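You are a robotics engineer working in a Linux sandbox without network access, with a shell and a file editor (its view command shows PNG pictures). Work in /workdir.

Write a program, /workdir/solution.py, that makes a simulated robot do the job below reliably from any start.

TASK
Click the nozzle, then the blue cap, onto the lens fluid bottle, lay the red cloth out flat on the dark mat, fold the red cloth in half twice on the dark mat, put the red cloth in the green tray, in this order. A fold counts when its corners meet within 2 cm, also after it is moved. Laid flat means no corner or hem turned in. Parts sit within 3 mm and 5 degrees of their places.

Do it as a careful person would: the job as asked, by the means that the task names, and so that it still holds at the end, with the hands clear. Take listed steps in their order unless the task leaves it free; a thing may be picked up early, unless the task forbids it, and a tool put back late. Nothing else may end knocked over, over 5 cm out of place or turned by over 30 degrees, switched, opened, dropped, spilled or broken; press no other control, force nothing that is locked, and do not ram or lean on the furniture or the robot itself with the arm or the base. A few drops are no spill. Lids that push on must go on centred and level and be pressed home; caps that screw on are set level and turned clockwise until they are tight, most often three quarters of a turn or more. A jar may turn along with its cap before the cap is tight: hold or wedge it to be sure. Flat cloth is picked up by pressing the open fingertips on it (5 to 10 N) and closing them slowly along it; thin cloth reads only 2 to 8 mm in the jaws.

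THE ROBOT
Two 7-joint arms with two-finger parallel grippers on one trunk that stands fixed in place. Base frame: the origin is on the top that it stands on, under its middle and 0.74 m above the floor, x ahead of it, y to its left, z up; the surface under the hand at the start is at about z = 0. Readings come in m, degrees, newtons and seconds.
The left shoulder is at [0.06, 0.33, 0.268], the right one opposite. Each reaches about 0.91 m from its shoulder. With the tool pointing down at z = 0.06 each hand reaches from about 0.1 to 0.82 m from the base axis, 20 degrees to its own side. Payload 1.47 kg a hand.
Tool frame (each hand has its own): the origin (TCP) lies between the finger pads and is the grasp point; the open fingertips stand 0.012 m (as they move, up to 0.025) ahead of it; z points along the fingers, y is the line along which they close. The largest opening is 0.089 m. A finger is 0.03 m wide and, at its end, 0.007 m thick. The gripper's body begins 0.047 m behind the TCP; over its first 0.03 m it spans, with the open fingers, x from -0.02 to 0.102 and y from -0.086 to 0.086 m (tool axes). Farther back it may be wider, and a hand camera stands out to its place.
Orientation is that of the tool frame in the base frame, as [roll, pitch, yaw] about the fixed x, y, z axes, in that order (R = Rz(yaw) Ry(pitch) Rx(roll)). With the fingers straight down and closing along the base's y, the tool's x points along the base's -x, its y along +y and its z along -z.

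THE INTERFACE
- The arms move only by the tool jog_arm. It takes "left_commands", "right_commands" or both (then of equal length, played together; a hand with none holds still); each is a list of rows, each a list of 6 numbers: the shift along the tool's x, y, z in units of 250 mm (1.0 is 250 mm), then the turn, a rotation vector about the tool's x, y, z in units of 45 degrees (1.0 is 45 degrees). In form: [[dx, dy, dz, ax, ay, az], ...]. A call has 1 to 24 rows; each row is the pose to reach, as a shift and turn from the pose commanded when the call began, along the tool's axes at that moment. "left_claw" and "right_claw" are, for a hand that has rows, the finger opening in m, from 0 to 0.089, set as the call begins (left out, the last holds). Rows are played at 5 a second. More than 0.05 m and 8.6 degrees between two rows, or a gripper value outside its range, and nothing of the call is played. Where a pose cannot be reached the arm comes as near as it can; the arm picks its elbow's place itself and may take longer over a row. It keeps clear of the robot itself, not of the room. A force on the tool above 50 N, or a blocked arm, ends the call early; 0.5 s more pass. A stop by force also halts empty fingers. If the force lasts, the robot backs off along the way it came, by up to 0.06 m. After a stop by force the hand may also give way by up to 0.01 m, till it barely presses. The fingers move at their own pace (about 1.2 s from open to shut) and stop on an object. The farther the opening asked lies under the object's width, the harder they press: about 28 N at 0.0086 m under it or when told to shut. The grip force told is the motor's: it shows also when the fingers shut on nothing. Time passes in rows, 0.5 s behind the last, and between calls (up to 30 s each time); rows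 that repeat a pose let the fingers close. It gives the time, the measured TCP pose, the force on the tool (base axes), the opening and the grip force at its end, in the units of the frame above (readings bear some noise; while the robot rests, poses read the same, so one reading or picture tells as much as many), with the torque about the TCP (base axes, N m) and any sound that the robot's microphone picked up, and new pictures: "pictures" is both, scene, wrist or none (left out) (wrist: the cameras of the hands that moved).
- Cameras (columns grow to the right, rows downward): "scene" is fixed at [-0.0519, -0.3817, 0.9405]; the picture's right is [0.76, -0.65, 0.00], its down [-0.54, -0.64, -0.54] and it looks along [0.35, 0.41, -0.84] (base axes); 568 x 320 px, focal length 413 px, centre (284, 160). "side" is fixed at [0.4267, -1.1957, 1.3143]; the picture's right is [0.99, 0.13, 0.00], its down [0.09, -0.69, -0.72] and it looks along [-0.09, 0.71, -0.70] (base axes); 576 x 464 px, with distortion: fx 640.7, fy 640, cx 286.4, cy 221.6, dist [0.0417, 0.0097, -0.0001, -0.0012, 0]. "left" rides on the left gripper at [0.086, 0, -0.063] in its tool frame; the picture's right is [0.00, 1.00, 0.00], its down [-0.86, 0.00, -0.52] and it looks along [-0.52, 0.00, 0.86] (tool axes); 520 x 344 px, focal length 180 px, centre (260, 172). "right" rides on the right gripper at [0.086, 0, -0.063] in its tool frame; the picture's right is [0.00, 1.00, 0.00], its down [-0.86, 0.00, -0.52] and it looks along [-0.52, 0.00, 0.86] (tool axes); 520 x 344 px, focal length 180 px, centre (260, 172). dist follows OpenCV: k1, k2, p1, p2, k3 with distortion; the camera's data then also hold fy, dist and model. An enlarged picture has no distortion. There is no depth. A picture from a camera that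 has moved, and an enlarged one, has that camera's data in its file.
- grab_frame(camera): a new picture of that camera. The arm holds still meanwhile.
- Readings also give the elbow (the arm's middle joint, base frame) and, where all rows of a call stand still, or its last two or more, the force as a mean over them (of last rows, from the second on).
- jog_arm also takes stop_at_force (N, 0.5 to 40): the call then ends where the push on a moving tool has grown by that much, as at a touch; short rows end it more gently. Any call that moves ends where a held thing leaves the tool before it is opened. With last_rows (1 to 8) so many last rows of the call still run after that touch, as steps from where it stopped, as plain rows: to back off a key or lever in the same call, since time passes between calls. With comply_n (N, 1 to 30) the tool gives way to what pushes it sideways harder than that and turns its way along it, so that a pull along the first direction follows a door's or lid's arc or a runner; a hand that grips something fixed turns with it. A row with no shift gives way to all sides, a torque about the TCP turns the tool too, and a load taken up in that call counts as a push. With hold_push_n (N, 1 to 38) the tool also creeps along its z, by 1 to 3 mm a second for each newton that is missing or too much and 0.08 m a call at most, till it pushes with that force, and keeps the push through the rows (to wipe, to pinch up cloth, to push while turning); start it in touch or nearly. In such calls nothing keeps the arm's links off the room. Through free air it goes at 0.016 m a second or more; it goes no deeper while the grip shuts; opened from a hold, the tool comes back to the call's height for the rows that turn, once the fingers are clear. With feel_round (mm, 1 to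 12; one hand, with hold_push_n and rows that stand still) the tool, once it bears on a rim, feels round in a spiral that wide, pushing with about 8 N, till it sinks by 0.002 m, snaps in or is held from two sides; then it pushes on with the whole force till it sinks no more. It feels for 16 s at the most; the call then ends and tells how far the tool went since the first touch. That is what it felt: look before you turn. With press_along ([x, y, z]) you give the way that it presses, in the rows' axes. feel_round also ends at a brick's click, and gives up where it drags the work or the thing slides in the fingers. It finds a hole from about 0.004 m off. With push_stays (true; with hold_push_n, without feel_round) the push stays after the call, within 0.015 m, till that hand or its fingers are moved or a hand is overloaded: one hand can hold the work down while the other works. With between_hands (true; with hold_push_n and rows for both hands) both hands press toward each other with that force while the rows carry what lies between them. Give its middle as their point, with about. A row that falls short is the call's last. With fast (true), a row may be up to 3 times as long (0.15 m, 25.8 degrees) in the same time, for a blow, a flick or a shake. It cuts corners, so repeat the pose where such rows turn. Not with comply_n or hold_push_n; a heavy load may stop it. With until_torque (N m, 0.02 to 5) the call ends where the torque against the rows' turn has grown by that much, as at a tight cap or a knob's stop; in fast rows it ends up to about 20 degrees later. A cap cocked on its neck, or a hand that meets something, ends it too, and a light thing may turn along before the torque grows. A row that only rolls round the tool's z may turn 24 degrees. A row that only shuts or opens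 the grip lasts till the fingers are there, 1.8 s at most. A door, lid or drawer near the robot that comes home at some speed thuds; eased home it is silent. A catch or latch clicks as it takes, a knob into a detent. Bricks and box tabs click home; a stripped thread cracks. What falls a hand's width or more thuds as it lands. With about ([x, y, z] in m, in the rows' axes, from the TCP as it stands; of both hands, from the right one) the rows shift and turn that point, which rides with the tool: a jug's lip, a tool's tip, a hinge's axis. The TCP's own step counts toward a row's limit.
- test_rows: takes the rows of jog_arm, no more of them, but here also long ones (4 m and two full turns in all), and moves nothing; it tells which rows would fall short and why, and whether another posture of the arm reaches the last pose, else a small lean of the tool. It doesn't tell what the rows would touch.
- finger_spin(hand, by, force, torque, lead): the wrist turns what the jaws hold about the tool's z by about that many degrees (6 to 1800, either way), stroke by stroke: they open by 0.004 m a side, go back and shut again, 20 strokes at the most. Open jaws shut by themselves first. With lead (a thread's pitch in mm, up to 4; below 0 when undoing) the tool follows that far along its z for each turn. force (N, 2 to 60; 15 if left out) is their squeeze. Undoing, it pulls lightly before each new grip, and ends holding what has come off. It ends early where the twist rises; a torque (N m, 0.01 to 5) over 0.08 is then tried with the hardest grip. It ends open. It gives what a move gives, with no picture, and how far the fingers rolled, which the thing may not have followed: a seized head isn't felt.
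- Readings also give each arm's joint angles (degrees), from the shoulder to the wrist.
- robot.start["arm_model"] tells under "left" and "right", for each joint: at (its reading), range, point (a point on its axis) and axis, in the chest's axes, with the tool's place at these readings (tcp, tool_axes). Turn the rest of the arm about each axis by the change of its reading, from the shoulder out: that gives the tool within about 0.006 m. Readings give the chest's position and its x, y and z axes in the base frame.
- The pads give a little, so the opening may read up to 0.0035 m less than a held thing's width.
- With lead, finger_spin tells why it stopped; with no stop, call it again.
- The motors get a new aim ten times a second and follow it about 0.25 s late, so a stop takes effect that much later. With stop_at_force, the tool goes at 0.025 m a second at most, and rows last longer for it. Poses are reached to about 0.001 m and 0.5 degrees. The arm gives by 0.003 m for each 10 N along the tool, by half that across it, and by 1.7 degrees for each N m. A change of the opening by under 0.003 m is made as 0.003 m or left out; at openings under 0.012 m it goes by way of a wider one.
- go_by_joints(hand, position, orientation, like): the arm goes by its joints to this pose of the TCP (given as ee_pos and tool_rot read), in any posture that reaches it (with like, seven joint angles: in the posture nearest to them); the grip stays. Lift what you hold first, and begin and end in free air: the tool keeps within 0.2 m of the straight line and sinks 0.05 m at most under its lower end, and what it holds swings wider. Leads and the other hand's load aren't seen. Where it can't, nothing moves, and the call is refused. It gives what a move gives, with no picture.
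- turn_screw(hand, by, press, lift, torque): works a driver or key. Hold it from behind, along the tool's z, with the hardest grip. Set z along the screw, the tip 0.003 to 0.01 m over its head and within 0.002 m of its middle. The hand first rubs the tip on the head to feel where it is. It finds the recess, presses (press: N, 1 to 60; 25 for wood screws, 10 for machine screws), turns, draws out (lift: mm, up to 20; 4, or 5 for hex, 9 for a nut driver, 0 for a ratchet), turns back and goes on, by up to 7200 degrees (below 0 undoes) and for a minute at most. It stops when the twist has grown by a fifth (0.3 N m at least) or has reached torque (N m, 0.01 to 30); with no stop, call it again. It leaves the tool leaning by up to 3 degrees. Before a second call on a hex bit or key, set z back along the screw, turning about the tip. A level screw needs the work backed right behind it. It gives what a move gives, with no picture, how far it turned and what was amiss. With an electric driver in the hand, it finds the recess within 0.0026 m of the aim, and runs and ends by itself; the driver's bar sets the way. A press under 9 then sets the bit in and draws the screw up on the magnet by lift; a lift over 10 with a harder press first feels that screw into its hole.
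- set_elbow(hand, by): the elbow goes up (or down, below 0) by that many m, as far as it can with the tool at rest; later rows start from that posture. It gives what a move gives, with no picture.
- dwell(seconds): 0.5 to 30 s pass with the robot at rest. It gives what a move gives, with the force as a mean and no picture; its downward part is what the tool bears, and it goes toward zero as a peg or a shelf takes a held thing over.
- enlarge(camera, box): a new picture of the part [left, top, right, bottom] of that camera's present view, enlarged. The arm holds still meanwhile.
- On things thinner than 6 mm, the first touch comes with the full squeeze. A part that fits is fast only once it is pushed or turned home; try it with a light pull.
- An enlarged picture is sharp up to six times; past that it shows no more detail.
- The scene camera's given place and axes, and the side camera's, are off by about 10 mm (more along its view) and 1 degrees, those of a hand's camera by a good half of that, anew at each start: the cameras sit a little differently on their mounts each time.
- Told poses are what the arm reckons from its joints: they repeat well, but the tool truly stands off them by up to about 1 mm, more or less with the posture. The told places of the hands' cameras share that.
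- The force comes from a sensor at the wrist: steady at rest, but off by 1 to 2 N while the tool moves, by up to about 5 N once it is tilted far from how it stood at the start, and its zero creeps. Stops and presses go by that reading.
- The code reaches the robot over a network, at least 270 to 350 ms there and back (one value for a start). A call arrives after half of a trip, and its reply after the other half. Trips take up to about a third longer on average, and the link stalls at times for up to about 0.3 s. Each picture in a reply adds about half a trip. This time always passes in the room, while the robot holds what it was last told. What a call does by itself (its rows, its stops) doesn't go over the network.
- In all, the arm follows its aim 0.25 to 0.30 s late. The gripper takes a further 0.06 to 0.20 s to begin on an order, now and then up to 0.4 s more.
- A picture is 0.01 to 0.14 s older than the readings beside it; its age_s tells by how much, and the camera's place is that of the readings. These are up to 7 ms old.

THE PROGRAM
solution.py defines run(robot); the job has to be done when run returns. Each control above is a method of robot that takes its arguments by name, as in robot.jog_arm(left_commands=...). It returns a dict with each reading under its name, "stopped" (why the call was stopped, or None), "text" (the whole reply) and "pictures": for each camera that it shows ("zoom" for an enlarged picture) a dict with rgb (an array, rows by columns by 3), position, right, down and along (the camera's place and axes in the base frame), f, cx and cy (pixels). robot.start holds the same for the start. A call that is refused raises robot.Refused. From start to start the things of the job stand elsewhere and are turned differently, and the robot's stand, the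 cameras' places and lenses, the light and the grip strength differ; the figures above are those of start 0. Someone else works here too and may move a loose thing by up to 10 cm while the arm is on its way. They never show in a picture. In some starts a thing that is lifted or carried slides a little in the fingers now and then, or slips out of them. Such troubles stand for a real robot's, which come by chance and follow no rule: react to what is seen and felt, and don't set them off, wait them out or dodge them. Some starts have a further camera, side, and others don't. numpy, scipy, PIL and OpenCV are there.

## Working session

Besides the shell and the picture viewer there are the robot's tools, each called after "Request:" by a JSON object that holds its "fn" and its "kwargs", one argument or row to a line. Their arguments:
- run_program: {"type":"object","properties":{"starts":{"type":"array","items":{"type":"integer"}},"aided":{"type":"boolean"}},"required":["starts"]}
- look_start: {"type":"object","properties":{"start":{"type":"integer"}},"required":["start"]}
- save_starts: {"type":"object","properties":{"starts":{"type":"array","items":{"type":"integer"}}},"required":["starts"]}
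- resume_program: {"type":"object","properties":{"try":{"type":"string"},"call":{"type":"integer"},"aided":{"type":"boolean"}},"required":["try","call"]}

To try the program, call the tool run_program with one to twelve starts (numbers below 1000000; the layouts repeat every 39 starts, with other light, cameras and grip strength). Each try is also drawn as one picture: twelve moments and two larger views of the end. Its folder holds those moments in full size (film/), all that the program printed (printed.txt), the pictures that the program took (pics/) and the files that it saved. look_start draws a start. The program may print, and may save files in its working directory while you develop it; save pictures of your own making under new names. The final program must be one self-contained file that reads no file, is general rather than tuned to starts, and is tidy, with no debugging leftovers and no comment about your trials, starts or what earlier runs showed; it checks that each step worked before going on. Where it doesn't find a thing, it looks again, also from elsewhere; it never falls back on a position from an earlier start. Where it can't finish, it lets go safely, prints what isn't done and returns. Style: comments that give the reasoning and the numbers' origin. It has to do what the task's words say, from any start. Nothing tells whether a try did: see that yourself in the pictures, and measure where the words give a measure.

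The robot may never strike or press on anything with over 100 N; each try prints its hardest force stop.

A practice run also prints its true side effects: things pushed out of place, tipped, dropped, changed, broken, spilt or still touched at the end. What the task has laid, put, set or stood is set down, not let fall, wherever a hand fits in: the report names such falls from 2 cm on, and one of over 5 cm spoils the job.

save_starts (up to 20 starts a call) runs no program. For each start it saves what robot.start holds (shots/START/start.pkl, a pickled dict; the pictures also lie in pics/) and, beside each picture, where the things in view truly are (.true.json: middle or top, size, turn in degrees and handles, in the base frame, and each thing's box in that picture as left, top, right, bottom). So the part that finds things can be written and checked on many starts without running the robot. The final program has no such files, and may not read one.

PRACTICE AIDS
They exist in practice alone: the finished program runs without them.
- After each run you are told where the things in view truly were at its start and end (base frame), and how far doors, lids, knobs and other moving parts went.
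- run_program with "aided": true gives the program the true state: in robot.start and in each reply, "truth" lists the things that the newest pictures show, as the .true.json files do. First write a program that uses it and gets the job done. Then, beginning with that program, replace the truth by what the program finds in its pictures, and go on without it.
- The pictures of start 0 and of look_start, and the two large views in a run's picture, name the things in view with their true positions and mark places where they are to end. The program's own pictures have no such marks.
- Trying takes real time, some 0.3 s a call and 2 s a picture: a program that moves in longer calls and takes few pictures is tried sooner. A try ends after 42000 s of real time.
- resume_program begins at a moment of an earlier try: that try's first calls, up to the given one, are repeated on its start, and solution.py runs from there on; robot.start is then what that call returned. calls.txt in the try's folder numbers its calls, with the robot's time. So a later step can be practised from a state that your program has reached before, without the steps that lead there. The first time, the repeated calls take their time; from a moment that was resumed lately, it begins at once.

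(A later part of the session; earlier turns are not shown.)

```bash
cd /workdir; cat dev/r21.py dev/r25.py
```

```text
def lanes(fo,sh,front):
    s=fo.closed_side(sh,front); f=lambda side,sh_:round(1000*np.ptp(sh.span(*sh.lane(side%4,sh_))))
    LOG('LANES along',[f(s,x) for x in (.04,.25,.5,.75,.96)],'across(from open)',[f(s+1,x) for x in (.94,.75,.5,.25,.08)],'area %.3f'%(sh.area/SIDE**2))
def trial(b,fo,closed,share,kind,order1):
    sh=fo.view(tag='trial')
    if np.sort(sh.sides)[1]>0.175 or np.sort(sh.sides)[2]<0.24: return None
    hem,edge=fo.strip_line(sh,closed,share); across=unit(edge-hem); R=['right']
    inset={'edge':-0.009,'deep':0.037}.get(kind,0.013)
    pose=max((astride('right',hem+across*inset,azimuth(across)+t) for t in (180,0)),key=lambda p:min(fo.grip_room({'right':p}),0.005)); own={'right':pose}
    if fo.grip_room(own)<0: return 'x'
    ORDER[:]=order1; sort_corners(fo,sh,{'right':pose,'left':pose.but(xy=pose.xy+across*0.11)})
    fo.hover(own); fo.set_on(own,RIDGE); b.stay(R,3,hold_push_n=8)
    stop={'off24':.024,'off16':.016,'soft':.026,'step':.022,'hard':.022}.get(kind,.0055)
    fo.draw_in(own,8,2 if stop>.01 else 3,RIDGE,stop)
    if kind in('off24','off16','step','hard'):
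        b.stay(R,6,hold_push_n=1); b.shift(R,up=0.0015,rest=1)
    if kind=='soft':
        b.stay(R,6,hold_push_n=1.5); b.stay(R,2,hold_push_n=1.5,claw=0.0)
    elif kind in('step','hard'):
        b.stay(R,3,claw=.012 if kind=='step' else .009); F=6 if kind=='step' else 20
        b.stay(R,5,hold_push_n=F); b.stay(R,2,hold_push_n=F,claw=0.0)
    else: b.stay(R,claw=0.0)
    b.move({'right':pose.but(z=0.045)},speed=0.06,rest=1); w=b.opening('right')
    LOG('TRIAL',kind,share,w,b.reading['right_grasp_force']); peek(fo,'%s%d'%(kind,1e4*w))
    fo.unpinch(R,over=0.006,opening=0.045); return '%s:%d'%(kind,1e4*w)
KINDS=['off24','off16','soft','step','hard','edge','deep']
def cycle(b,fl,fo,out,mode):
    n0=COUNT[0]; sh=fl.lay_flat(); LOG('STAGE flat',COUNT[0]-n0); out.append('flat%d'%(COUNT[0]-n0))
    closed=fo.fold_once(sh)
    if closed is None: LOG('STAGE fold1 none'); out.append('none1'); return
    order1=list(ORDER)
    if mode=='trials':
        kinds=list(V.rng.permutation(KINDS))*2
        for share,kind in zip((.5,.7,.3,.85,.15)*2,kinds):
            if b.reading['time']>UNTIL: break
            r=trial(b,fo,closed,share,kind,order1)
            if r is None: break
            out.append(r)
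        return True
    for k in range(2):
        ORDER[:]=order1
        sh=fo.view(tag='strip'); LOG('STAGE fold1'); front=None; lanes(fo,sh,closed)
        if not (0.115<sh.sides.min() and np.sort(sh.sides)[1]<0.17 and np.sort(sh.sides)[2]>0.26): out.append('badstrip'); return
        front=fo.fold_again(sh,closed)
        if front is not None: break
        LOG('STAGE fold2 none'); out.append('none2')
    if front is None: return True
    out.append('%s/%s'%(V.now['gather'],V.now['overlap']))
    def look(tag,code):
        sh=fo.view(tag=tag); LOG('STAGE',tag,'spread %.0f'%(1000*spread_of(sh.C))); out.append(code+'%.0f'%(1000*spread_of(sh.C))); lanes(fo,sh,front); return sh
    for depth in (.02,.026,.032):
        sh=look('packet','P')
        if spread_of(sh.C)>0.035: return True
        way=fo.to_tray(sh,front,depth)
        if way is not None: break
        out.append('nocarry')
    else: return True
    front=way; sh=look('tray','T'); return True
def run(robot):
    out=[]
    try:
        b=setup(robot,ASSEMBLE); fl=Flattener(b); fo=Folder(b); LOG('PLACE',fl.place)
        mode='trials' if variant(robot) in TRIAL_STARTS else 'bare'
        while True:
            try:
                if cycle(b,fl,fo,out,mode): break
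            except Setback as e: LOG('SETBACK',e); out.append('setback')
            out.append('|')
    except (Failed,robot.Refused) as e: LOG('EXC',repr(e)[:300]); out.append('EXC')
    except Exception: LOG('EXC',traceback.format_exc()); out.append('BUG')
    pickle.dump(DATA,open('data.pkl','wb')); print(*out)
_improve=Flattener.improve
def improve(s,shape):
    if s.bench.reading['time']>FLAT_UNTIL: raise Failed('time')
    return _improve(s,shape)
Flattener.improve=improve
ROUNDS=60; ASSEMBLE=False; FLAT_UNTIL=520; UNTIL=620
TRIAL_STARTS=[4969, 4904, 4545, 5062, 4194]
BARE=()
def corners(b): b.note(b.robot.grab_frame(camera='scene')); return np.array(b.robot.truth['red cloth']['own_corners'])[ORDER[0]]
def one_try(fo,poses,op,push,steps=3):
    b=fo.bench; e=heading(bearing(poses)-90); C0=corners(b)
    for h in HANDS: b.touch(h,poses[h])
    b.stay(HANDS,3,hold_push_n=push); fo.draw_in(poses,push,steps,op); b.stay(HANDS,claw=0.0)
    b.move({h:p.but(z=0.045) for h,p in poses.items()},speed=0.1,rest=1); C=corners(b); w=[b.opening(h) for h in HANDS]
    d=((C-C0)[:,:2]@e*1000*np.array([-1,-1,1,1])).round().astype(int).tolist(); o=(C0[:,:2]@e*1000)
    LOG('TRY op %.0f push %.0f w %.0f %.0f g %.0f'%(op*1000,push,w[0]*1e4,w[1]*1e4,b.reading['right_grasp_force']),'drawn',d,'before %.0f %.0f'%(o[1]-o[0],o[3]-o[2]),'mid %.1f %.1f'%(((C0[0,:2]+C0[3,:2])/2-poses['right'].xy)@e*1000,((C0[1,:2]+C0[2,:2])/2-poses['right'].xy)@e*1000))
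    return w
def let_out(fo,poses,op):
    b=fo.bench
    b.move({h:p.but(z=FINGERTIP+0.006) for h,p in poses.items()},speed=0.1); b.stay(HANDS,2,hold_push_n=5)
    b.stay(HANDS,4,hold_push_n=5,claw=0.047); b.move({h:p.but(z=0.04) for h,p in poses.items()},speed=0.1); b.stay(HANDS,2,claw=op)
def wh(fo,tag,front):
    C=corners(fo.bench); P=(C-C[0])*1000
    LOG('WH',tag,'long',(P[1:,:2]@-front).round().astype(int).tolist(),'u',(P[1:,:2]@-left_of(front)).round().astype(int).tolist(),'z',(C[:,2]*1000).round().astype(int).tolist(),'spread',round(1000*spread_of(C)))
def jog(fo,shape,back,side,gapped,op=0.06,z=0.0):
    """back: direction from the open edge to the closed one; side: toward the corners along the edge"""
    b=fo.bench; L=shape.line; k=fo.closed_side(shape,back); a,c=shape.lane(k,0.5); back=unit(c-a); side=left_of(back)*np.sign(left_of(back)@side)
    s0=(shape.corners@side).max()-0.016-op/2; near=np.abs(L@side-s0)<op/2+0.01; hi,lo=(L[near]@back).max(),(L[near]@back).min()
    far='left' if back[1]>0 else 'right'; push=OTHER[far]; best=[]
    for lean in (2,6,10,14):
        P={far:astride(far,side*s0+back*(hi+0.017),azimuth(back),-back*lean*(far=='left')),push:astride(push,side*s0+back*(hi-gapped-0.015),azimuth(-back),back*lean*(push=='left'))}
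        best.append((min(fo.grip_room(P),0.008)-lean/4000,P))
    room,P=max(best,key=lambda o:o[0]); start={far:P[far].but(xy=P[far].xy+back*0.004),push:P[push].but(xy=P[push].xy-back*(hi-gapped-lo+0.007))}
    LOG('WH jog room %.3f length %.0f'%(room,1000*(hi-lo))); mark(fo,[p.xy for p in start.values()],'jog')
    fo.hover(start); fo.set_on(start,op,0.004)
    b.move({h:P[h].but(z=b.aim[h].z+z) for h in HANDS},speed=0.03,rest=2); wh(fo,'pushed',fo.front); fixed(fo,'pushed',np.array([*shape.middle,0]),zoom=3); peek(fo,'pushed',push)
    b.move({h:start[h].but(z=b.aim[h].z+0.002) for h in HANDS},speed=0.05); fo.withdraw(HANDS); wh(fo,'after',fo.front)
def experiment(fo,closed,s):
    b=fo.bench; shape=fo.view(tag='strip'); V.now['bare']=(0,0,0.028)
    room,poses=fo.strip_grips(shape,closed,s.get('ov',0.028)); plan=next(filter(None,(fo.plan_packet(poses,t) for t in (40,25,15,0))),None)
    ORDER[2]=sorted(range(4),key=lambda k:((shape.C[k,:2]-midpoint(poses))@heading(bearing(poses)-90)<0,shape.C[k,2])); sort_corners(fo,shape,poses)
    fo.hover(poses); b.move({h:p.but(z=0.04) for h,p in poses.items()},claw=RIDGE,rest=2)
    for k in range(s['n']):
        w=one_try(fo,poses,RIDGE,7)
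        if s['lo']<=w[1]<=s['hi'] and 0.0008<w[0]<0.006: break
        let_out(fo,poses,RIDGE)
    else: return
    fo.trail=[]; fo.carry([carried(poses,midpoint(poses),0.085)],speed=0.08,rest=1); front=fo.front=fo.lay_fold(poses,*plan)
    shape=fo.view(tag='packet'); result(fo,shape,'packet'); wh(fo,'packet',front); LOG('WH call',b.robot.n)
    for kind,g in s['jogs']:
        jog(fo,shape,*((front,-left_of(front)) if kind=='e' else (left_of(front),-front)),g); shape=fo.view(tag='packet'); result(fo,shape,'packet')
```

```bash
cd /workdir && cat dev/res2.py dev/r23.py dev/r26.py; cat queue.txt; ls runs | tail -30; cat tools/good.py
```

```text
import glob,os,re
def resume(robot):
    run='/workdir/runs/'+RESUME; log=open(run+'/log.txt').read()
    b=Bench(Spy(robot)); r=b.room
    l=[l for l in log.split('\n') if l.startswith('CALIB')][-1]; b.mounts=eval(l[l.index('{'):],{'array':np.array}); mid=np.array(re.findall(r'\[([^\]]*)\]',l)[0].split(),float); r.mat=Rectangle(mid,0,(.45,.5))
    l=[l for l in log.split('\n') if l.startswith('TRAY')][0]; r.tray=Rectangle(np.array(re.findall(r'\[([^\]]*)\]',l)[0].split(),float),float(l.split(']')[1].split()[0]),(.222,.222))
    b.note(b.robot.grab_frame(camera='scene')); T=b.robot.truth; s=int(run.split('start')[-1])%39
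    for f in glob.glob(f'/workdir/shots/{s}/pics/*.true.json'):
        for q in json.load(open(f))['things']: T.setdefault(q['name'],q)
    r.things['bottle']=np.array(T['lens fluid bottle']['centre'][:2]); r.things['cloth']=np.array(T['red cloth']['centre'][:2])
    b.parking['left']=Pose((0.26,max(0.48,mid[1]+0.36)),0.28,10); V.seed=0
    f=[l for l in log.split('\n') if l.startswith('FOLD1')]
    return b,heading(float(f[0].split()[1])-90)
def pop():
    L=[l for l in open('/workdir/queue.txt') if l.strip()]; open('/workdir/queue.txt','w').writelines(L[1:]); return eval('dict(%s)'%L[0]),L[0].strip()
def run(robot):
    b,closed=resume(robot); spec,text=pop(); LOG('SPEC',text); print(text); fo=Folder(b)
    try: experiment(fo,closed,spec)
    except Exception: LOG("EXC", traceback.format_exc()); print("BUG")
    finish(b)
RESUME='051_start10'
def shot(w,tag,hand,pts=None):
    b=w.bench; pic=b.picture(hand); z=pic if pts is None else b.close_up(hand,pic,pts,0); PEEK[0]+=1; cv2.imwrite(f'p_{PEEK[0]:03d}_{tag}.jpg',z.rgb[:,:,::-1])
    DATA.append(dict(tag='shot_'+tag,n=PEEK[0],pic=z.data,mount=b.mounts[hand],truth=b.robot.truth.get('red cloth'),aim={k:(p.p,p.yaw,p.lean) for k,p in b.aim.items()}))
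def fixed(w,tag,P,cam='scene',zoom=3):
    b=w.bench
    if cam not in b.robot.start['pictures'] and cam!='scene': return
    pic=snap(b,cam,P,zoom); PEEK[0]+=1; cv2.imwrite(f'p_{PEEK[0]:03d}_{tag}.jpg',pic['rgb'][:,:,::-1])
def where(w,tag,A,way):
    b=w.bench; b.note(b.robot.grab_frame(camera='scene')); C=np.array(b.robot.truth['red cloth']['own_corners'])[ORDER[0]]; P=(C-A)*1000
    LOG('WH',tag,'w',(P[:,:2]@way).round().astype(int).tolist(),'n',(P[:,:2]@-left_of(way)).round().astype(int).tolist(),'z',P[:,2].round().astype(int).tolist(),'spread',round(1000*spread_of(C)))
def box_at(p,r): return p+np.array(list(itertools.product((-r,r),repeat=3)))
def experiment(fo,closed,s):
    b=fo.bench; shape=fo.view(tag='strip'); hem,edge=fo.strip_line(shape,closed); across=unit(edge-hem)
    C=shape.C[:,:2]-edge; e=-left_of(across); ORDER[0]=sorted(range(4),key=lambda k:(C[k]@e<0,(shape.C[k,2] if C[k]@e<0 else -shape.C[k,2]))); ORDER[1]=2
    H={'right':astride('right',edge-across*(s['ov']-0.015),azimuth(across))}
    fo.hover(H); fo.set_on(H,RIDGE); fo.raise_ridge(H,7,3); fo.shut(H)
    ridge=s.get('ridge',100); w=heading(ridge); top=Pose((0.40,b.room.mat.middle[1]-0.12),0.37,ridge); A=top.p-(0,0,FINGERTIP)
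    b.move({'right':[b.aim['right'].but(z=0.25,lean=(0,0)),top]},speed=0.12,rest=3); where(fo,'cone',A,w)
    E=A-(0,0,0.133); beta=s.get('beta',80)
    wait=Pose(E[:2]+w*0.16,E[2]+0.03,ridge,-w*beta)
    b.go('left',Pose(wait.xy+w*0.08,0.28,ridge)); b.move({'left':wait},rest=1); LOG('MARGIN',b.room.margin(b.aim))
    shot(fo,'above','right',box_at(E,0.06)); shot(fo,'front','left',box_at(E+(0,0,0.02),0.09)); fixed(fo,'scene',E)
    if s.get('side'):
        for d in (-80,80):
            b.move({'right':top.but(yaw=ridge+d)},rest=3); shot(fo,'side','left',box_at(E+(0,0,0.02),0.09))
        b.move({'right':top},rest=3)
    catch=Pose(E[:2]+w*(0.007+s['du']),E[2]+s['dz'],ridge,-w*beta)
    b.move({'left':catch},speed=0.1,rest=1); shot(fo,'at','right',box_at(E,0.06))
    b.stay(['left'],claw=0.0); b.stay(['left'],2); LOG('CAUGHT',b.opening('left'),b.opening('right'),b.room.margin(b.aim)); where(fo,'caught',A,w); shot(fo,'caught','right',box_at(E,0.06))
    rel=catch.p-A; r0=np.array([rel[:2]@w,rel[2]]); steps=[]
    for t in np.linspace(0,1,7)[1:]:
        a=np.radians(90*t); q=np.array([r0[0]*np.cos(a)-r0[1]*np.sin(a),r0[0]*np.sin(a)+r0[1]*np.cos(a)]); z=A[2]-0.10*t
        steps.append({'right':tipped(top,w*s['leanH']*t,z),'left':Pose(A[:2]+w*q[0],z+q[1],ridge,-w*beta*(1-t))})
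    LOG('MARGINS',[round(1000*b.room.margin(st)) for st in steps])
    b.move({h:[st[h] for st in steps] for h in HANDS},speed=0.1,turn=30,rest=4); A=A-(0,0,0.10)
    where(fo,'level',A,w); fixed(fo,'scene',A+(0,0.06,-0.07)); shot(fo,'level','left',box_at(A+(*w*0.1,-0.08),0.07))
    end=np.array([0.47,b.room.mat.middle[1]-0.05]); fo.trail=[]
    fo.lay_fold(steps[-1],ridge,end,0.012,s.get('tilt',35))
    shape=fo.view(tag='packet'); result(fo,shape,'packet')
def probe(fo,shape,front,depths,hand='left',F=5):
    b=fo.bench; k=fo.closed_side(shape,front); a,c=shape.lane(k,0.5); e=-unit(c-a); u=left_of(e); u=u*np.sign(u@-left_of(front))
    near=shape.line[(shape.line-shape.middle)@(e+u)>0.10]; tip=e*(near@e).max()+u*(near@u).max(); d=unit(e+u)
    C=corners(b); LOG('WH corners in',[(round(1000*(tip-q[:2])@e),round(1000*(tip-q[:2])@u)) for q in C])
    at=lambda c: by_fingertips(hand,tip-d*(c/1414-0.007),azimuth(d)+90).but(yaw=wrist_yaw(hand,tip,azimuth(d)+90,180))
    fo.hover({hand:at(depths[0])}); b.move({hand:at(depths[0]).but(z=0.045)},claw=0.0,rest=3); out=[]
    for c in depths:
        b.move({hand:at(c).but(z=0.04)},speed=0.08,rest=1); b.touch(hand,at(c)); b.stay([hand],4,hold_push_n=F); z=b.measured(hand).z; f=b.force(hand)[2]
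        b.stay([hand],4,hold_push_n=2.5*F); out.append((c,round(z*1000,1),round(f,1),round(b.measured(hand).z*1000,1),round(b.force(hand)[2],1)))
        b.shift([hand],up=0.016,speed=0.08)
    LOG('WH probe',out); fo.withdraw([hand])
def scoop2(fo,poses,outs,op,push,thick=0.018):
    b=fo.bench; shut={h:p.but(xy=p.xy-outs*(op-0.0055)/2) for h,p in poses.items()}
    fo.hover(poses); fo.set_on(poses,op,thick); b.stay(poses,3,hold_push_n=push)
    for share in (0.33,0.67,1.0): b.move({h:p.toward(shut[h],share).but(z=b.aim[h].z) for h,p in poses.items()},rest=1,hold_push_n=push,claw=op-share*(op-0.0055))
    fo.shut(poses); return shut
def edge_grips(fo,shape,front,depth,op,tilt=0):
    k=fo.closed_side(shape,front); ends=[]; n=shape.sides[k]
    for share in (1-0.016/n,0.016/n):
        a,c=shape.lane(k,share); ends.append(a+unit(c-a)*shape.span(a,c)[1])
    along=unit(ends[0]-ends[1]); out=-left_of(along); options=[]
    for lean,f1,f2 in np.ndindex(6,2,2):
        poses={'left':astride('left',ends[0]+out*(op/2-depth),azimuth(along)+180*f1,-along*(2+4*lean)*(n<0.2)-out*tilt),'right':astride('right',ends[1]+out*(op/2-depth),azimuth(along)+180*f2,-out*tilt)}
        room=fo.grip_room(poses); options.append((min(room,0.008)-lean/1000+f2/2000-f1/2000,room,poses))
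    _,room,poses=max(options,key=lambda o:o[0]); LOG('WH edge room %.3f'%room); return poses,out
def relay(fo,shape,front,depth,op,push,tilt):
    poses,out=edge_grips(fo,shape,front,depth,op,tilt); shut=scoop2(fo,poses,out,op,push); b=fo.bench; LOG('WH relay w',b.opening('left'),b.opening('right'))
    shut={h:p.but(lean=p.lean+out*tilt) for h,p in shut.items()}
    plan=next(filter(None,(fo.plan_packet(shut,t) for t in (40,25,15,0))),None)
    fo.carry([carried(shut,midpoint(shut)-out*0.04,0.10)],speed=0.08); return fo.lay_fold(shut,*plan)
def experiment(fo,closed,s):
    b=fo.bench; shape=fo.view(tag='strip'); V.now['bare']=(0,0,0.028)
    room,poses=fo.strip_grips(shape,closed,s.get('ov',0.028)); plan=next(filter(None,(fo.plan_packet(poses,t) for t in (40,25,15,0))),None)
    ORDER[2]=sorted(range(4),key=lambda k:((shape.C[k,:2]-midpoint(poses))@heading(bearing(poses)-90)<0,shape.C[k,2])); sort_corners(fo,shape,poses)
    fo.hover(poses); b.move({h:p.but(z=0.04) for h,p in poses.items()},claw=RIDGE,rest=2)
    for k in range(s['n']):
        w=one_try(fo,poses,RIDGE,7)
        if s['lo']<=w[1]<=s['hi'] and 0.0008<w[0]<0.006: break
        let_out(fo,poses,RIDGE)
    else: return
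    fo.trail=[]; fo.carry([carried(poses,midpoint(poses),0.085)],speed=0.08,rest=1); front=fo.front=fo.lay_fold(poses,*plan)
    shape=fo.view(tag='packet'); result(fo,shape,'packet'); wh(fo,'packet',front); LOG('WH call',b.robot.n)
    probe(fo,shape,front,(-20,8,14,20,26,40,60))
    for a in s['relays']:
        front=relay(fo,shape,front,*a); shape=fo.view(tag='packet'); result(fo,shape,'packet'); wh(fo,'packet',front)
051_start10
051_start15
051_start18
051_start19
051_start2
051_start26
051_start3
051_start4
051_start6
051_start7
051_start9
052_start10
053_start10
054_start10
055_start10
056_start10
057_start10
058_start10
059_start0
059_start11
059_start12
059_start13
059_start14
059_start16
059_start17
059_start20
059_start4
059_start5
059_start8
059_start9
import sys,glob,re
rows=[]
for run in sys.argv[1:]:
    for d in sorted(glob.glob(f'runs/{run}_start*'),key=lambda d:(len(d),d)):
        on=False
        for l in open(d+'/log.txt'):
            if l.startswith('FOLD1'): on=False
            elif l.startswith('FOLD2'): on=True
            elif l.startswith('OFF before 2'): bef=l[12:].strip()
            elif l.startswith('PINCH') and on:
                m=re.search(r"'right', ([0-9.]+), ([0-9.]+)",l)
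                if m: w=float(m[1])*1e4; g=float(m[2])
            elif l.startswith('OFF hung 2'): hung=l[10:l.index('top')].strip()
            elif l.startswith('OFF released 2'):
                on=False; e=eval(re.search(r'e (\[.*?\])',l)[1]); u=eval(re.search(r'u (\[.*?\])',l)[1]); z=eval(re.search(r'z (\[.*?\])',l)[1])
                b=eval(re.search(r'e (\[.*?\])',bef)[1]); he=eval(re.search(r'e (\[.*?\])',hung)[1]); hz=eval(re.search(r'z (\[.*?\])',hung)[1])
                rows.append((w,'w%.0f g%.0f %s before %s | hung e %s z %s | short %s u %s z %s S%s'%(w,g,d[5:].replace('_start','/'),[abs(x) for x in b],he,[x-min(hz) for x in hz],[x-min(e) for x in e],[x-min(u) for x in u],z,l.split()[-1])))
for r in sorted(rows):
    if 27<r[0]<70: print(r[1].replace(',',''))
```

```bash
cd /workdir && grep -E '^(SPEC|WH|STAGE|TRY|OFF|PINCH|PACKET|EXC)' runs/058_start10/log.txt | cut -c1-220; python3 tools/good.py 044 045 046 048 051 059 | cut -c1-220
```

```text
SPEC n=10,lo=.0034,hi=.006,relays=((.03,.042,5,6),)
PACKET cost 30 25 [0.4056 0.1038] turn 2 tilt 40
OFF before 2 e [150, 143, -147, -142] u [-70, -72, -70, -69]
TRY op 43 push 7 w 30 19 g 28 drawn [9, 14, 19, 15] before -7 5 mid 4.0 -1.8
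TRY op 43 push 7 w 23 19 g 28 drawn [12, 11, 12, 10] before -12 0 mid 5.3 -0.8
TRY op 43 push 7 w 23 42 g 7 drawn [21, 26, 16, 16] before -10 -0 mid 3.4 -1.6
OFF hung 2 e [1, 48, -30, -12] u [-73, -42, -71, -66] z [32, 67, 43, 34] top 0.181 spread 87
OFF laid 2 e [-149, -40, -146, -148] u [-72, -24, -70, -68] z [1, 1, 6, 2] top 0.026 spread 120
OFF released 2 e [-143, -33, -138, -142] u [-71, -24, -70, -67] z [1, 1, 6, 2] top 0.033 spread 120
STAGE packet spread 120 False box [152.8 160.4] miss 10.9
WH packet long [-111, -5, -1] u [-48, -1, -4] z [1, 1, 6, 2] spread 120
WH call 65
WH corners in [(2, 2), (112, 52), (7, 4), (3, 6)]
WH probe [(-20, np.float64(24.7), np.float64(4.3), np.float64(24.5), np.float64(13.7)), (8, np.float64(24.3), np.float64(6.0), np.float64(24.3), np.float64(12.8)), (14, np.float64(26.0), np.float64(4.9), np.float64(26.0)
WH edge room 0.012
PINCH [('left', 0.0027, 27.4), ('right', 0.0103, 28.2)]
WH relay w 0.0027 0.0103
PACKET cost 38 20 [0.3998 0.2514] turn -2 tilt 40
OFF hung 2 e [-24, 15, -49, -25] u [-63, -69, -72, -58] z [39, 122, 67, 42] top 0.2 spread 92
OFF laid 2 e [-150, -45, -135, -148] u [-60, -21, -69, -55] z [1, 1, 6, 2] top 0.041 spread 111
OFF released 2 e [-143, -38, -128, -141] u [-60, -21, -69, -55] z [1, 1, 6, 2] top 0.029 spread 111
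STAGE packet spread 111 False box [152.1 167. ] miss 9.1
WH packet long [-104, -15, -2] u [-39, 9, -5] z [1, 1, 6, 2] spread 111
w28 g29 046/25 before [146 148 146 146] | hung e [7 29 -54 -12] z [0 13 11 4] | short [2 39 0 1] u [2 9 0 7] z [1 1 12 1] S42
w29 g25 046/7 before [147 147 146 147] | hung e [24 30 -10 1] z [14 15 18 0] | short [14 23 12 0] u [4 0 6 11] z [2 1 4 1] S25
w29 g28 045/7 before [148 149 141 148] | hung e [24 23 -36 -21] z [5 6 27 0] | short [3 12 12 0] u [1 2 0 0] z [1 1 6 1] S14
w30 g9 044/10 before [144 132 141 142] | hung e [-18 6 -16 -17] z [3 26 0 15] | short [2 37 0 13] u [8 27 14 0] z [1 2 2 1] S39
w31 g10 046/26 before [148 146 145 138] | hung e [-12 3 -23 -20] z [0 25 21 24] | short [0 35 15 17] u [14 0 4 6] z [1 1 9 7] S38
w32 g27 044/13 before [145 145 136 143] | hung e [-45 22 -44 -41] z [0 11 4 2] | short [1 45 2 0] u [0 18 5 13] z [1 1 5 5] S47
w32 g28 044/27 before [136 134 127 132] | hung e [23 28 -39 -33] z [0 3 7 7] | short [7 16 0 6] u [0 5 30 18] z [1 1 3 2] S31
w32 g3 044/9 before [142 149 145 151] | hung e [-24 10 -49 -32] z [1 3 10 0] | short [6 20 5 0] u [13 0 13 9] z [1 1 5 1] S22
w32 g5 046/14 before [148 150 148 141] | hung e [-11 21 -27 -25] z [0 21 23 26] | short [0 25 15 22] u [21 4 0 3] z [1 1 1 1] S30
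w33 g28 045/22 before [147 142 148 142] | hung e [8 13 -26 -21] z [0 12 7 3] | short [1 23 1 0] u [0 20 2 3] z [1 1 2 1] S30
w36 g28 044/17 before [148 148 144 144] | hung e [-18 -7 -36 -22] z [0 0 12 5] | short [0 8 0 1] u [10 2 4 0] z [1 1 9 1] S11
w36 g28 045/21 before [145 147 140 143] | hung e [-8 6 -24 -20] z [0 3 9 0] | short [0 14 5 2] u [10 0 9 6] z [1 1 8 1] S17
w36 g28 046/21 before [147 151 146 146] | hung e [9 12 -23 -16] z [2 3 9 0] | short [2 14 3 0] u [8 0 6 6] z [1 1 3 1] S15
w40 g28 045/14 before [147 150 146 149] | hung e [-19 -10 -33 -33] z [1 0 11 4] | short [1 10 4 0] u [6 1 2 0] z [1 1 4 1] S10
w40 g28 045/6 before [147 146 148 146] | hung e [-8 28 -19 -8] z [0 12 7 5] | short [0 16 0 0] u [4 0 5 6] z [1 1 4 3] S17
w41 g3 044/20 before [149 144 150 145] | hung e [-14 -12 -26 -23] z [0 9 6 4] | short [1 13 0 0] u [8 0 5 7] z [1 1 3 2] S14
w41 g9 044/15 before [148 141 146 143] | hung e [-3 9 -17 -9] z [0 5 4 3] | short [0 18 0 1] u [7 0 4 7] z [2 1 6 3] S19
```

```bash
cd /workdir && sed -i 's/if 27<r\[0\]<70/if 0<r[0]<200/' tools/good.py && python3 tools/good.py 037 044 045 046 048 051 059 | cut -c1-220 | awk '{print}' | head -60
```

```text
w11 g28 051/10 before [141 126 139 135] | hung e [6 -8 -35 -13] z [0 49 27 0] | short [0 58 24 4] u [81 0 30 77] z [1 1 1 1] S100
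w12 g25 051/1 before [145 123 128 149] | hung e [-3 1 -34 -19] z [69 64 12 0] | short [70 77 8 0] u [0 0 67 61] z [6 1 17 2] S98
w12 g28 051/26 before [143 125 60 140] | hung e [-13 27 -25 -13] z [11 0 50 13] | short [2 37 35 0] u [12 34 0 6] z [1 1 5 2] S46
w15 g28 051/2 before [145 126 136 143] | hung e [-15 19 -9 -43] z [0 50 55 0] | short [5 59 57 0] u [72 0 5 72] z [1 1 1 1] S93
w15 g29 051/3 before [137 123 131 134] | hung e [-22 25 -21 -14] z [22 33 29 0] | short [28 45 28 0] u [5 0 7 33] z [8 1 8 3] S56
w16 g27 051/7 before [135 136 135 133] | hung e [-15 2 -32 -14] z [99 106 14 0] | short [110 120 18 0] u [0 0 90 118] z [2 1 1 1] S168
w16 g28 051/19 before [148 146 142 145] | hung e [-11 7 -38 -13] z [0 5 13 1] | short [0 16 6 2] u [4 0 7 7] z [5 3 21 16] S22
w17 g28 051/1 before [147 148 150 145] | hung e [3 0 -26 -16] z [0 33 36 0] | short [6 32 26 0] u [92 0 6 77] z [8 1 2 1] S96
w17 g28 051/26 before [140 132 124 146] | hung e [2 11 -10 -2] z [4 6 7 0] | short [5 12 1 0] u [1 0 8 2] z [1 1 9 6] S16
w19 g24 045/18 before [145 149 142 146] | hung e [28 4 -29 27] z [0 34 45 0] | short [3 31 22 0] u [77 0 16 71] z [3 1 1 3] S82
w19 g28 045/11 before [146 147 147 141] | hung e [4 28 -35 -10] z [0 50 45 0] | short [0 51 35 2] u [63 4 0 73] z [1 1 1 6] S84
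w19 g28 045/19 before [145 148 147 151] | hung e [-7 1 -11 -22] z [0 33 40 0] | short [19 44 42 0] u [79 0 7 63] z [1 1 7 1] S83
w19 g28 045/3 before [146 148 147 148] | hung e [-25 15 -49 -36] z [0 3 5 5] | short [5 19 0 3] u [6 0 12 25] z [4 2 4 3] S30
w20 g27 051/6 before [119 132 125 140] | hung e [-1 16 -32 4] z [0 10 23 4] | short [0 25 20 8] u [20 5 3 0] z [7 1 2 2] S30
w21 g28 045/12 before [148 146 146 141] | hung e [-3 21 -32 -15] z [0 52 48 0] | short [2 52 41 0] u [64 0 4 76] z [1 1 1 3] S92
w21 g28 045/4 before [151 143 147 145] | hung e [-9 15 -19 -26] z [0 41 42 0] | short [7 46 40 0] u [54 5 0 77] z [1 1 1 11] S87
w23 g28 046/28 before [150 153 142 143] | hung e [-12 3 -50 -31] z [1 0 26 2] | short [2 14 16 0] u [14 4 0 9] z [1 1 10 6] S22
w23 g28 048/1 before [144 145 147 147] | hung e [-8 3 -24 -23] z [0 2 9 2] | short [1 9 2 0] u [5 0 2 3] z [1 1 3 2] S10
w23 g28 048/10 before [147 142 145 148] | hung e [-32 -31 -41 -44] z [0 16 32 6] | short [0 20 15 0] u [16 0 3 13] z [1 1 1 1] S25
w23 g28 048/17 before [132 146 144 139] | hung e [10 -19 -34 -1] z [8 50 50 0] | short [12 37 28 0] u [113 0 12 82] z [13 4 1 5] S115
w23 g28 048/18 before [130 122 128 126] | hung e [-8 -8 -26 -23] z [4 21 13 0] | short [9 31 5 0] u [7 0 23 18] z [1 1 4 3] S35
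w23 g28 048/2 before [148 150 146 143] | hung e [-11 1 -25 -24] z [1 13 17 0] | short [4 23 16 0] u [17 0 4 17] z [1 1 2 8] S29
w23 g28 048/6 before [116 148 149 141] | hung e [14 15 0 -7] z [0 17 37 15] | short [0 21 38 15] u [71 2 0 18] z [13 1 1 8] S82
w23 g28 048/6 before [148 147 148 145] | hung e [7 13 -21 -17] z [0 18 20 21] | short [0 26 10 10] u [13 0 1 1] z [1 8 7 5] S30
w24 g10 051/19 before [127 122 134 131] | hung e [-2 8 -11 -13] z [23 33 5 0] | short [25 38 5 0] u [0 0 24 34] z [2 1 1 1] S51
w24 g28 051/18 before [131 131 128 131] | hung e [-20 -3 -25 -20] z [19 0 31 14] | short [10 0 14 2] u [0 19 1 18] z [1 1 2 3] S22
w24 g3 051/15 before [143 143 142 141] | hung e [-7 4 -16 -12] z [0 6 12 1] | short [3 20 1 0] u [9 0 12 13] z [1 1 2 1] S24
w27 g6 051/15 before [146 143 149 147] | hung e [8 22 -12 -13] z [0 10 7 4] | short [4 14 0 2] u [5 0 8 11] z [2 1 2 2] S16
w28 g29 046/25 before [146 148 146 146] | hung e [7 29 -54 -12] z [0 13 11 4] | short [2 39 0 1] u [2 9 0 7] z [1 1 12 1] S42
w29 g25 046/7 before [147 147 146 147] | hung e [24 30 -10 1] z [14 15 18 0] | short [14 23 12 0] u [4 0 6 11] z [2 1 4 1] S25
w29 g28 045/7 before [148 149 141 148] | hung e [24 23 -36 -21] z [5 6 27 0] | short [3 12 12 0] u [1 2 0 0] z [1 1 6 1] S14
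w30 g9 044/10 before [144 132 141 142] | hung e [-18 6 -16 -17] z [3 26 0 15] | short [2 37 0 13] u [8 27 14 0] z [1 2 2 1] S39
w31 g10 037/1 before [147 149 144 152] | hung e [-10 -4 -16 -9] z [16 15 20 0] | short [21 27 17 0] u [5 0 8 14] z [2 2 4 1] S30
w31 g10 046/26 before [148 146 145 138] | hung e [-12 3 -23 -20] z [0 25 21 24] | short [0 35 15 17] u [14 0 4 6] z [1 1 9 7] S38
w31 g9 037/20 before [131 122 131 134] | hung e [-20 28 -24 -24] z [0 23 22 21] | short [0 30 20 16] u [12 0 28 24] z [1 1 3 4] S32
w32 g11 037/27 before [132 159 134 159] | hung e [10 12 -9 -3] z [21 3 39 0] | short [20 6 32 0] u [10 33 0 14] z [1 1 3 1] S42
w32 g12 037/15 before [145 144 151 146] | hung e [7 13 -18 -16] z [0 18 16 16] | short [0 27 11 13] u [14 0 3 11] z [1 1 4 2] S31
w32 g12 037/8 before [127 153 140 155] | hung e [-16 1 -20 -14] z [37 27 33 0] | short [41 43 28 0] u [23 0 9 32] z [4 1 4 1] S53
w32 g27 044/13 before [145 145 136 143] | hung e [-45 22 -44 -41] z [0 11 4 2] | short [1 45 2 0] u [0 18 5 13] z [1 1 5 5] S47
w32 g28 044/27 before [136 134 127 132] | hung e [23 28 -39 -33] z [0 3 7 7] | short [7 16 0 6] u [0 5 30 18] z [1 1 3 2] S31
w32 g3 044/9 before [142 149 145 151] | hung e [-24 10 -49 -32] z [1 3 10 0] | short [6 20 5 0] u [13 0 13 9] z [1 1 5 1] S22
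w32 g5 046/14 before [148 150 148 141] | hung e [-11 21 -27 -25] z [0 21 23 26] | short [0 25 15 22] u [21 4 0 3] z [1 1 1 1] S30
w33 g28 045/22 before [147 142 148 142] | hung e [8 13 -26 -21] z [0 12 7 3] | short [1 23 1 0] u [0 20 2 3] z [1 1 2 1] S30
w34 g28 037/10 before [147 145 144 143] | hung e [-18 -1 -34 -24] z [3 2 3 0] | short [4 11 3 0] u [6 0 1 1] z [3 1 13 4] S15
w36 g28 044/17 before [148 148 144 144] | hung e [-18 -7 -36 -22] z [0 0 12 5] | short [0 8 0 1] u [10 2 4 0] z [1 1 9 1] S11
w36 g28 045/21 before [145 147 140 143] | hung e [-8 6 -24 -20] z [0 3 9 0] | short [0 14 5 2] u [10 0 9 6] z [1 1 8 1] S17
w36 g28 046/21 before [147 151 146 146] | hung e [9 12 -23 -16] z [2 3 9 0] | short [2 14 3 0] u [8 0 6 6] z [1 1 3 1] S15
w40 g28 045/14 before [147 150 146 149] | hung e [-19 -10 -33 -33] z [1 0 11 4] | short [1 10 4 0] u [6 1 2 0] z [1 1 4 1] S10
w40 g28 045/6 before [147 146 148 146] | hung e [-8 28 -19 -8] z [0 12 7 5] | short [0 16 0 0] u [4 0 5 6] z [1 1 4 3] S17
w41 g3 044/20 before [149 144 150 145] | hung e [-14 -12 -26 -23] z [0 9 6 4] | short [1 13 0 0] u [8 0 5 7] z [1 1 3 2] S14
w41 g9 044/15 before [148 141 146 143] | hung e [-3 9 -17 -9] z [0 5 4 3] | short [0 18 0 1] u [7 0 4 7] z [2 1 6 3] S19
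w79 g12 046/19 before [141 147 144 153] | hung e [55 17 -2 -9] z [0 28 26 0] | short [60 50 48 0] u [145 0 13 163] z [1 1 1 2] S171
w102 g28 046/11 before [141 151 143 150] | hung e [-10 3 -20 -24] z [0 15 39 0] | short [0 29 31 0] u [62 7 0 68] z [3 1 1 7] S75
```

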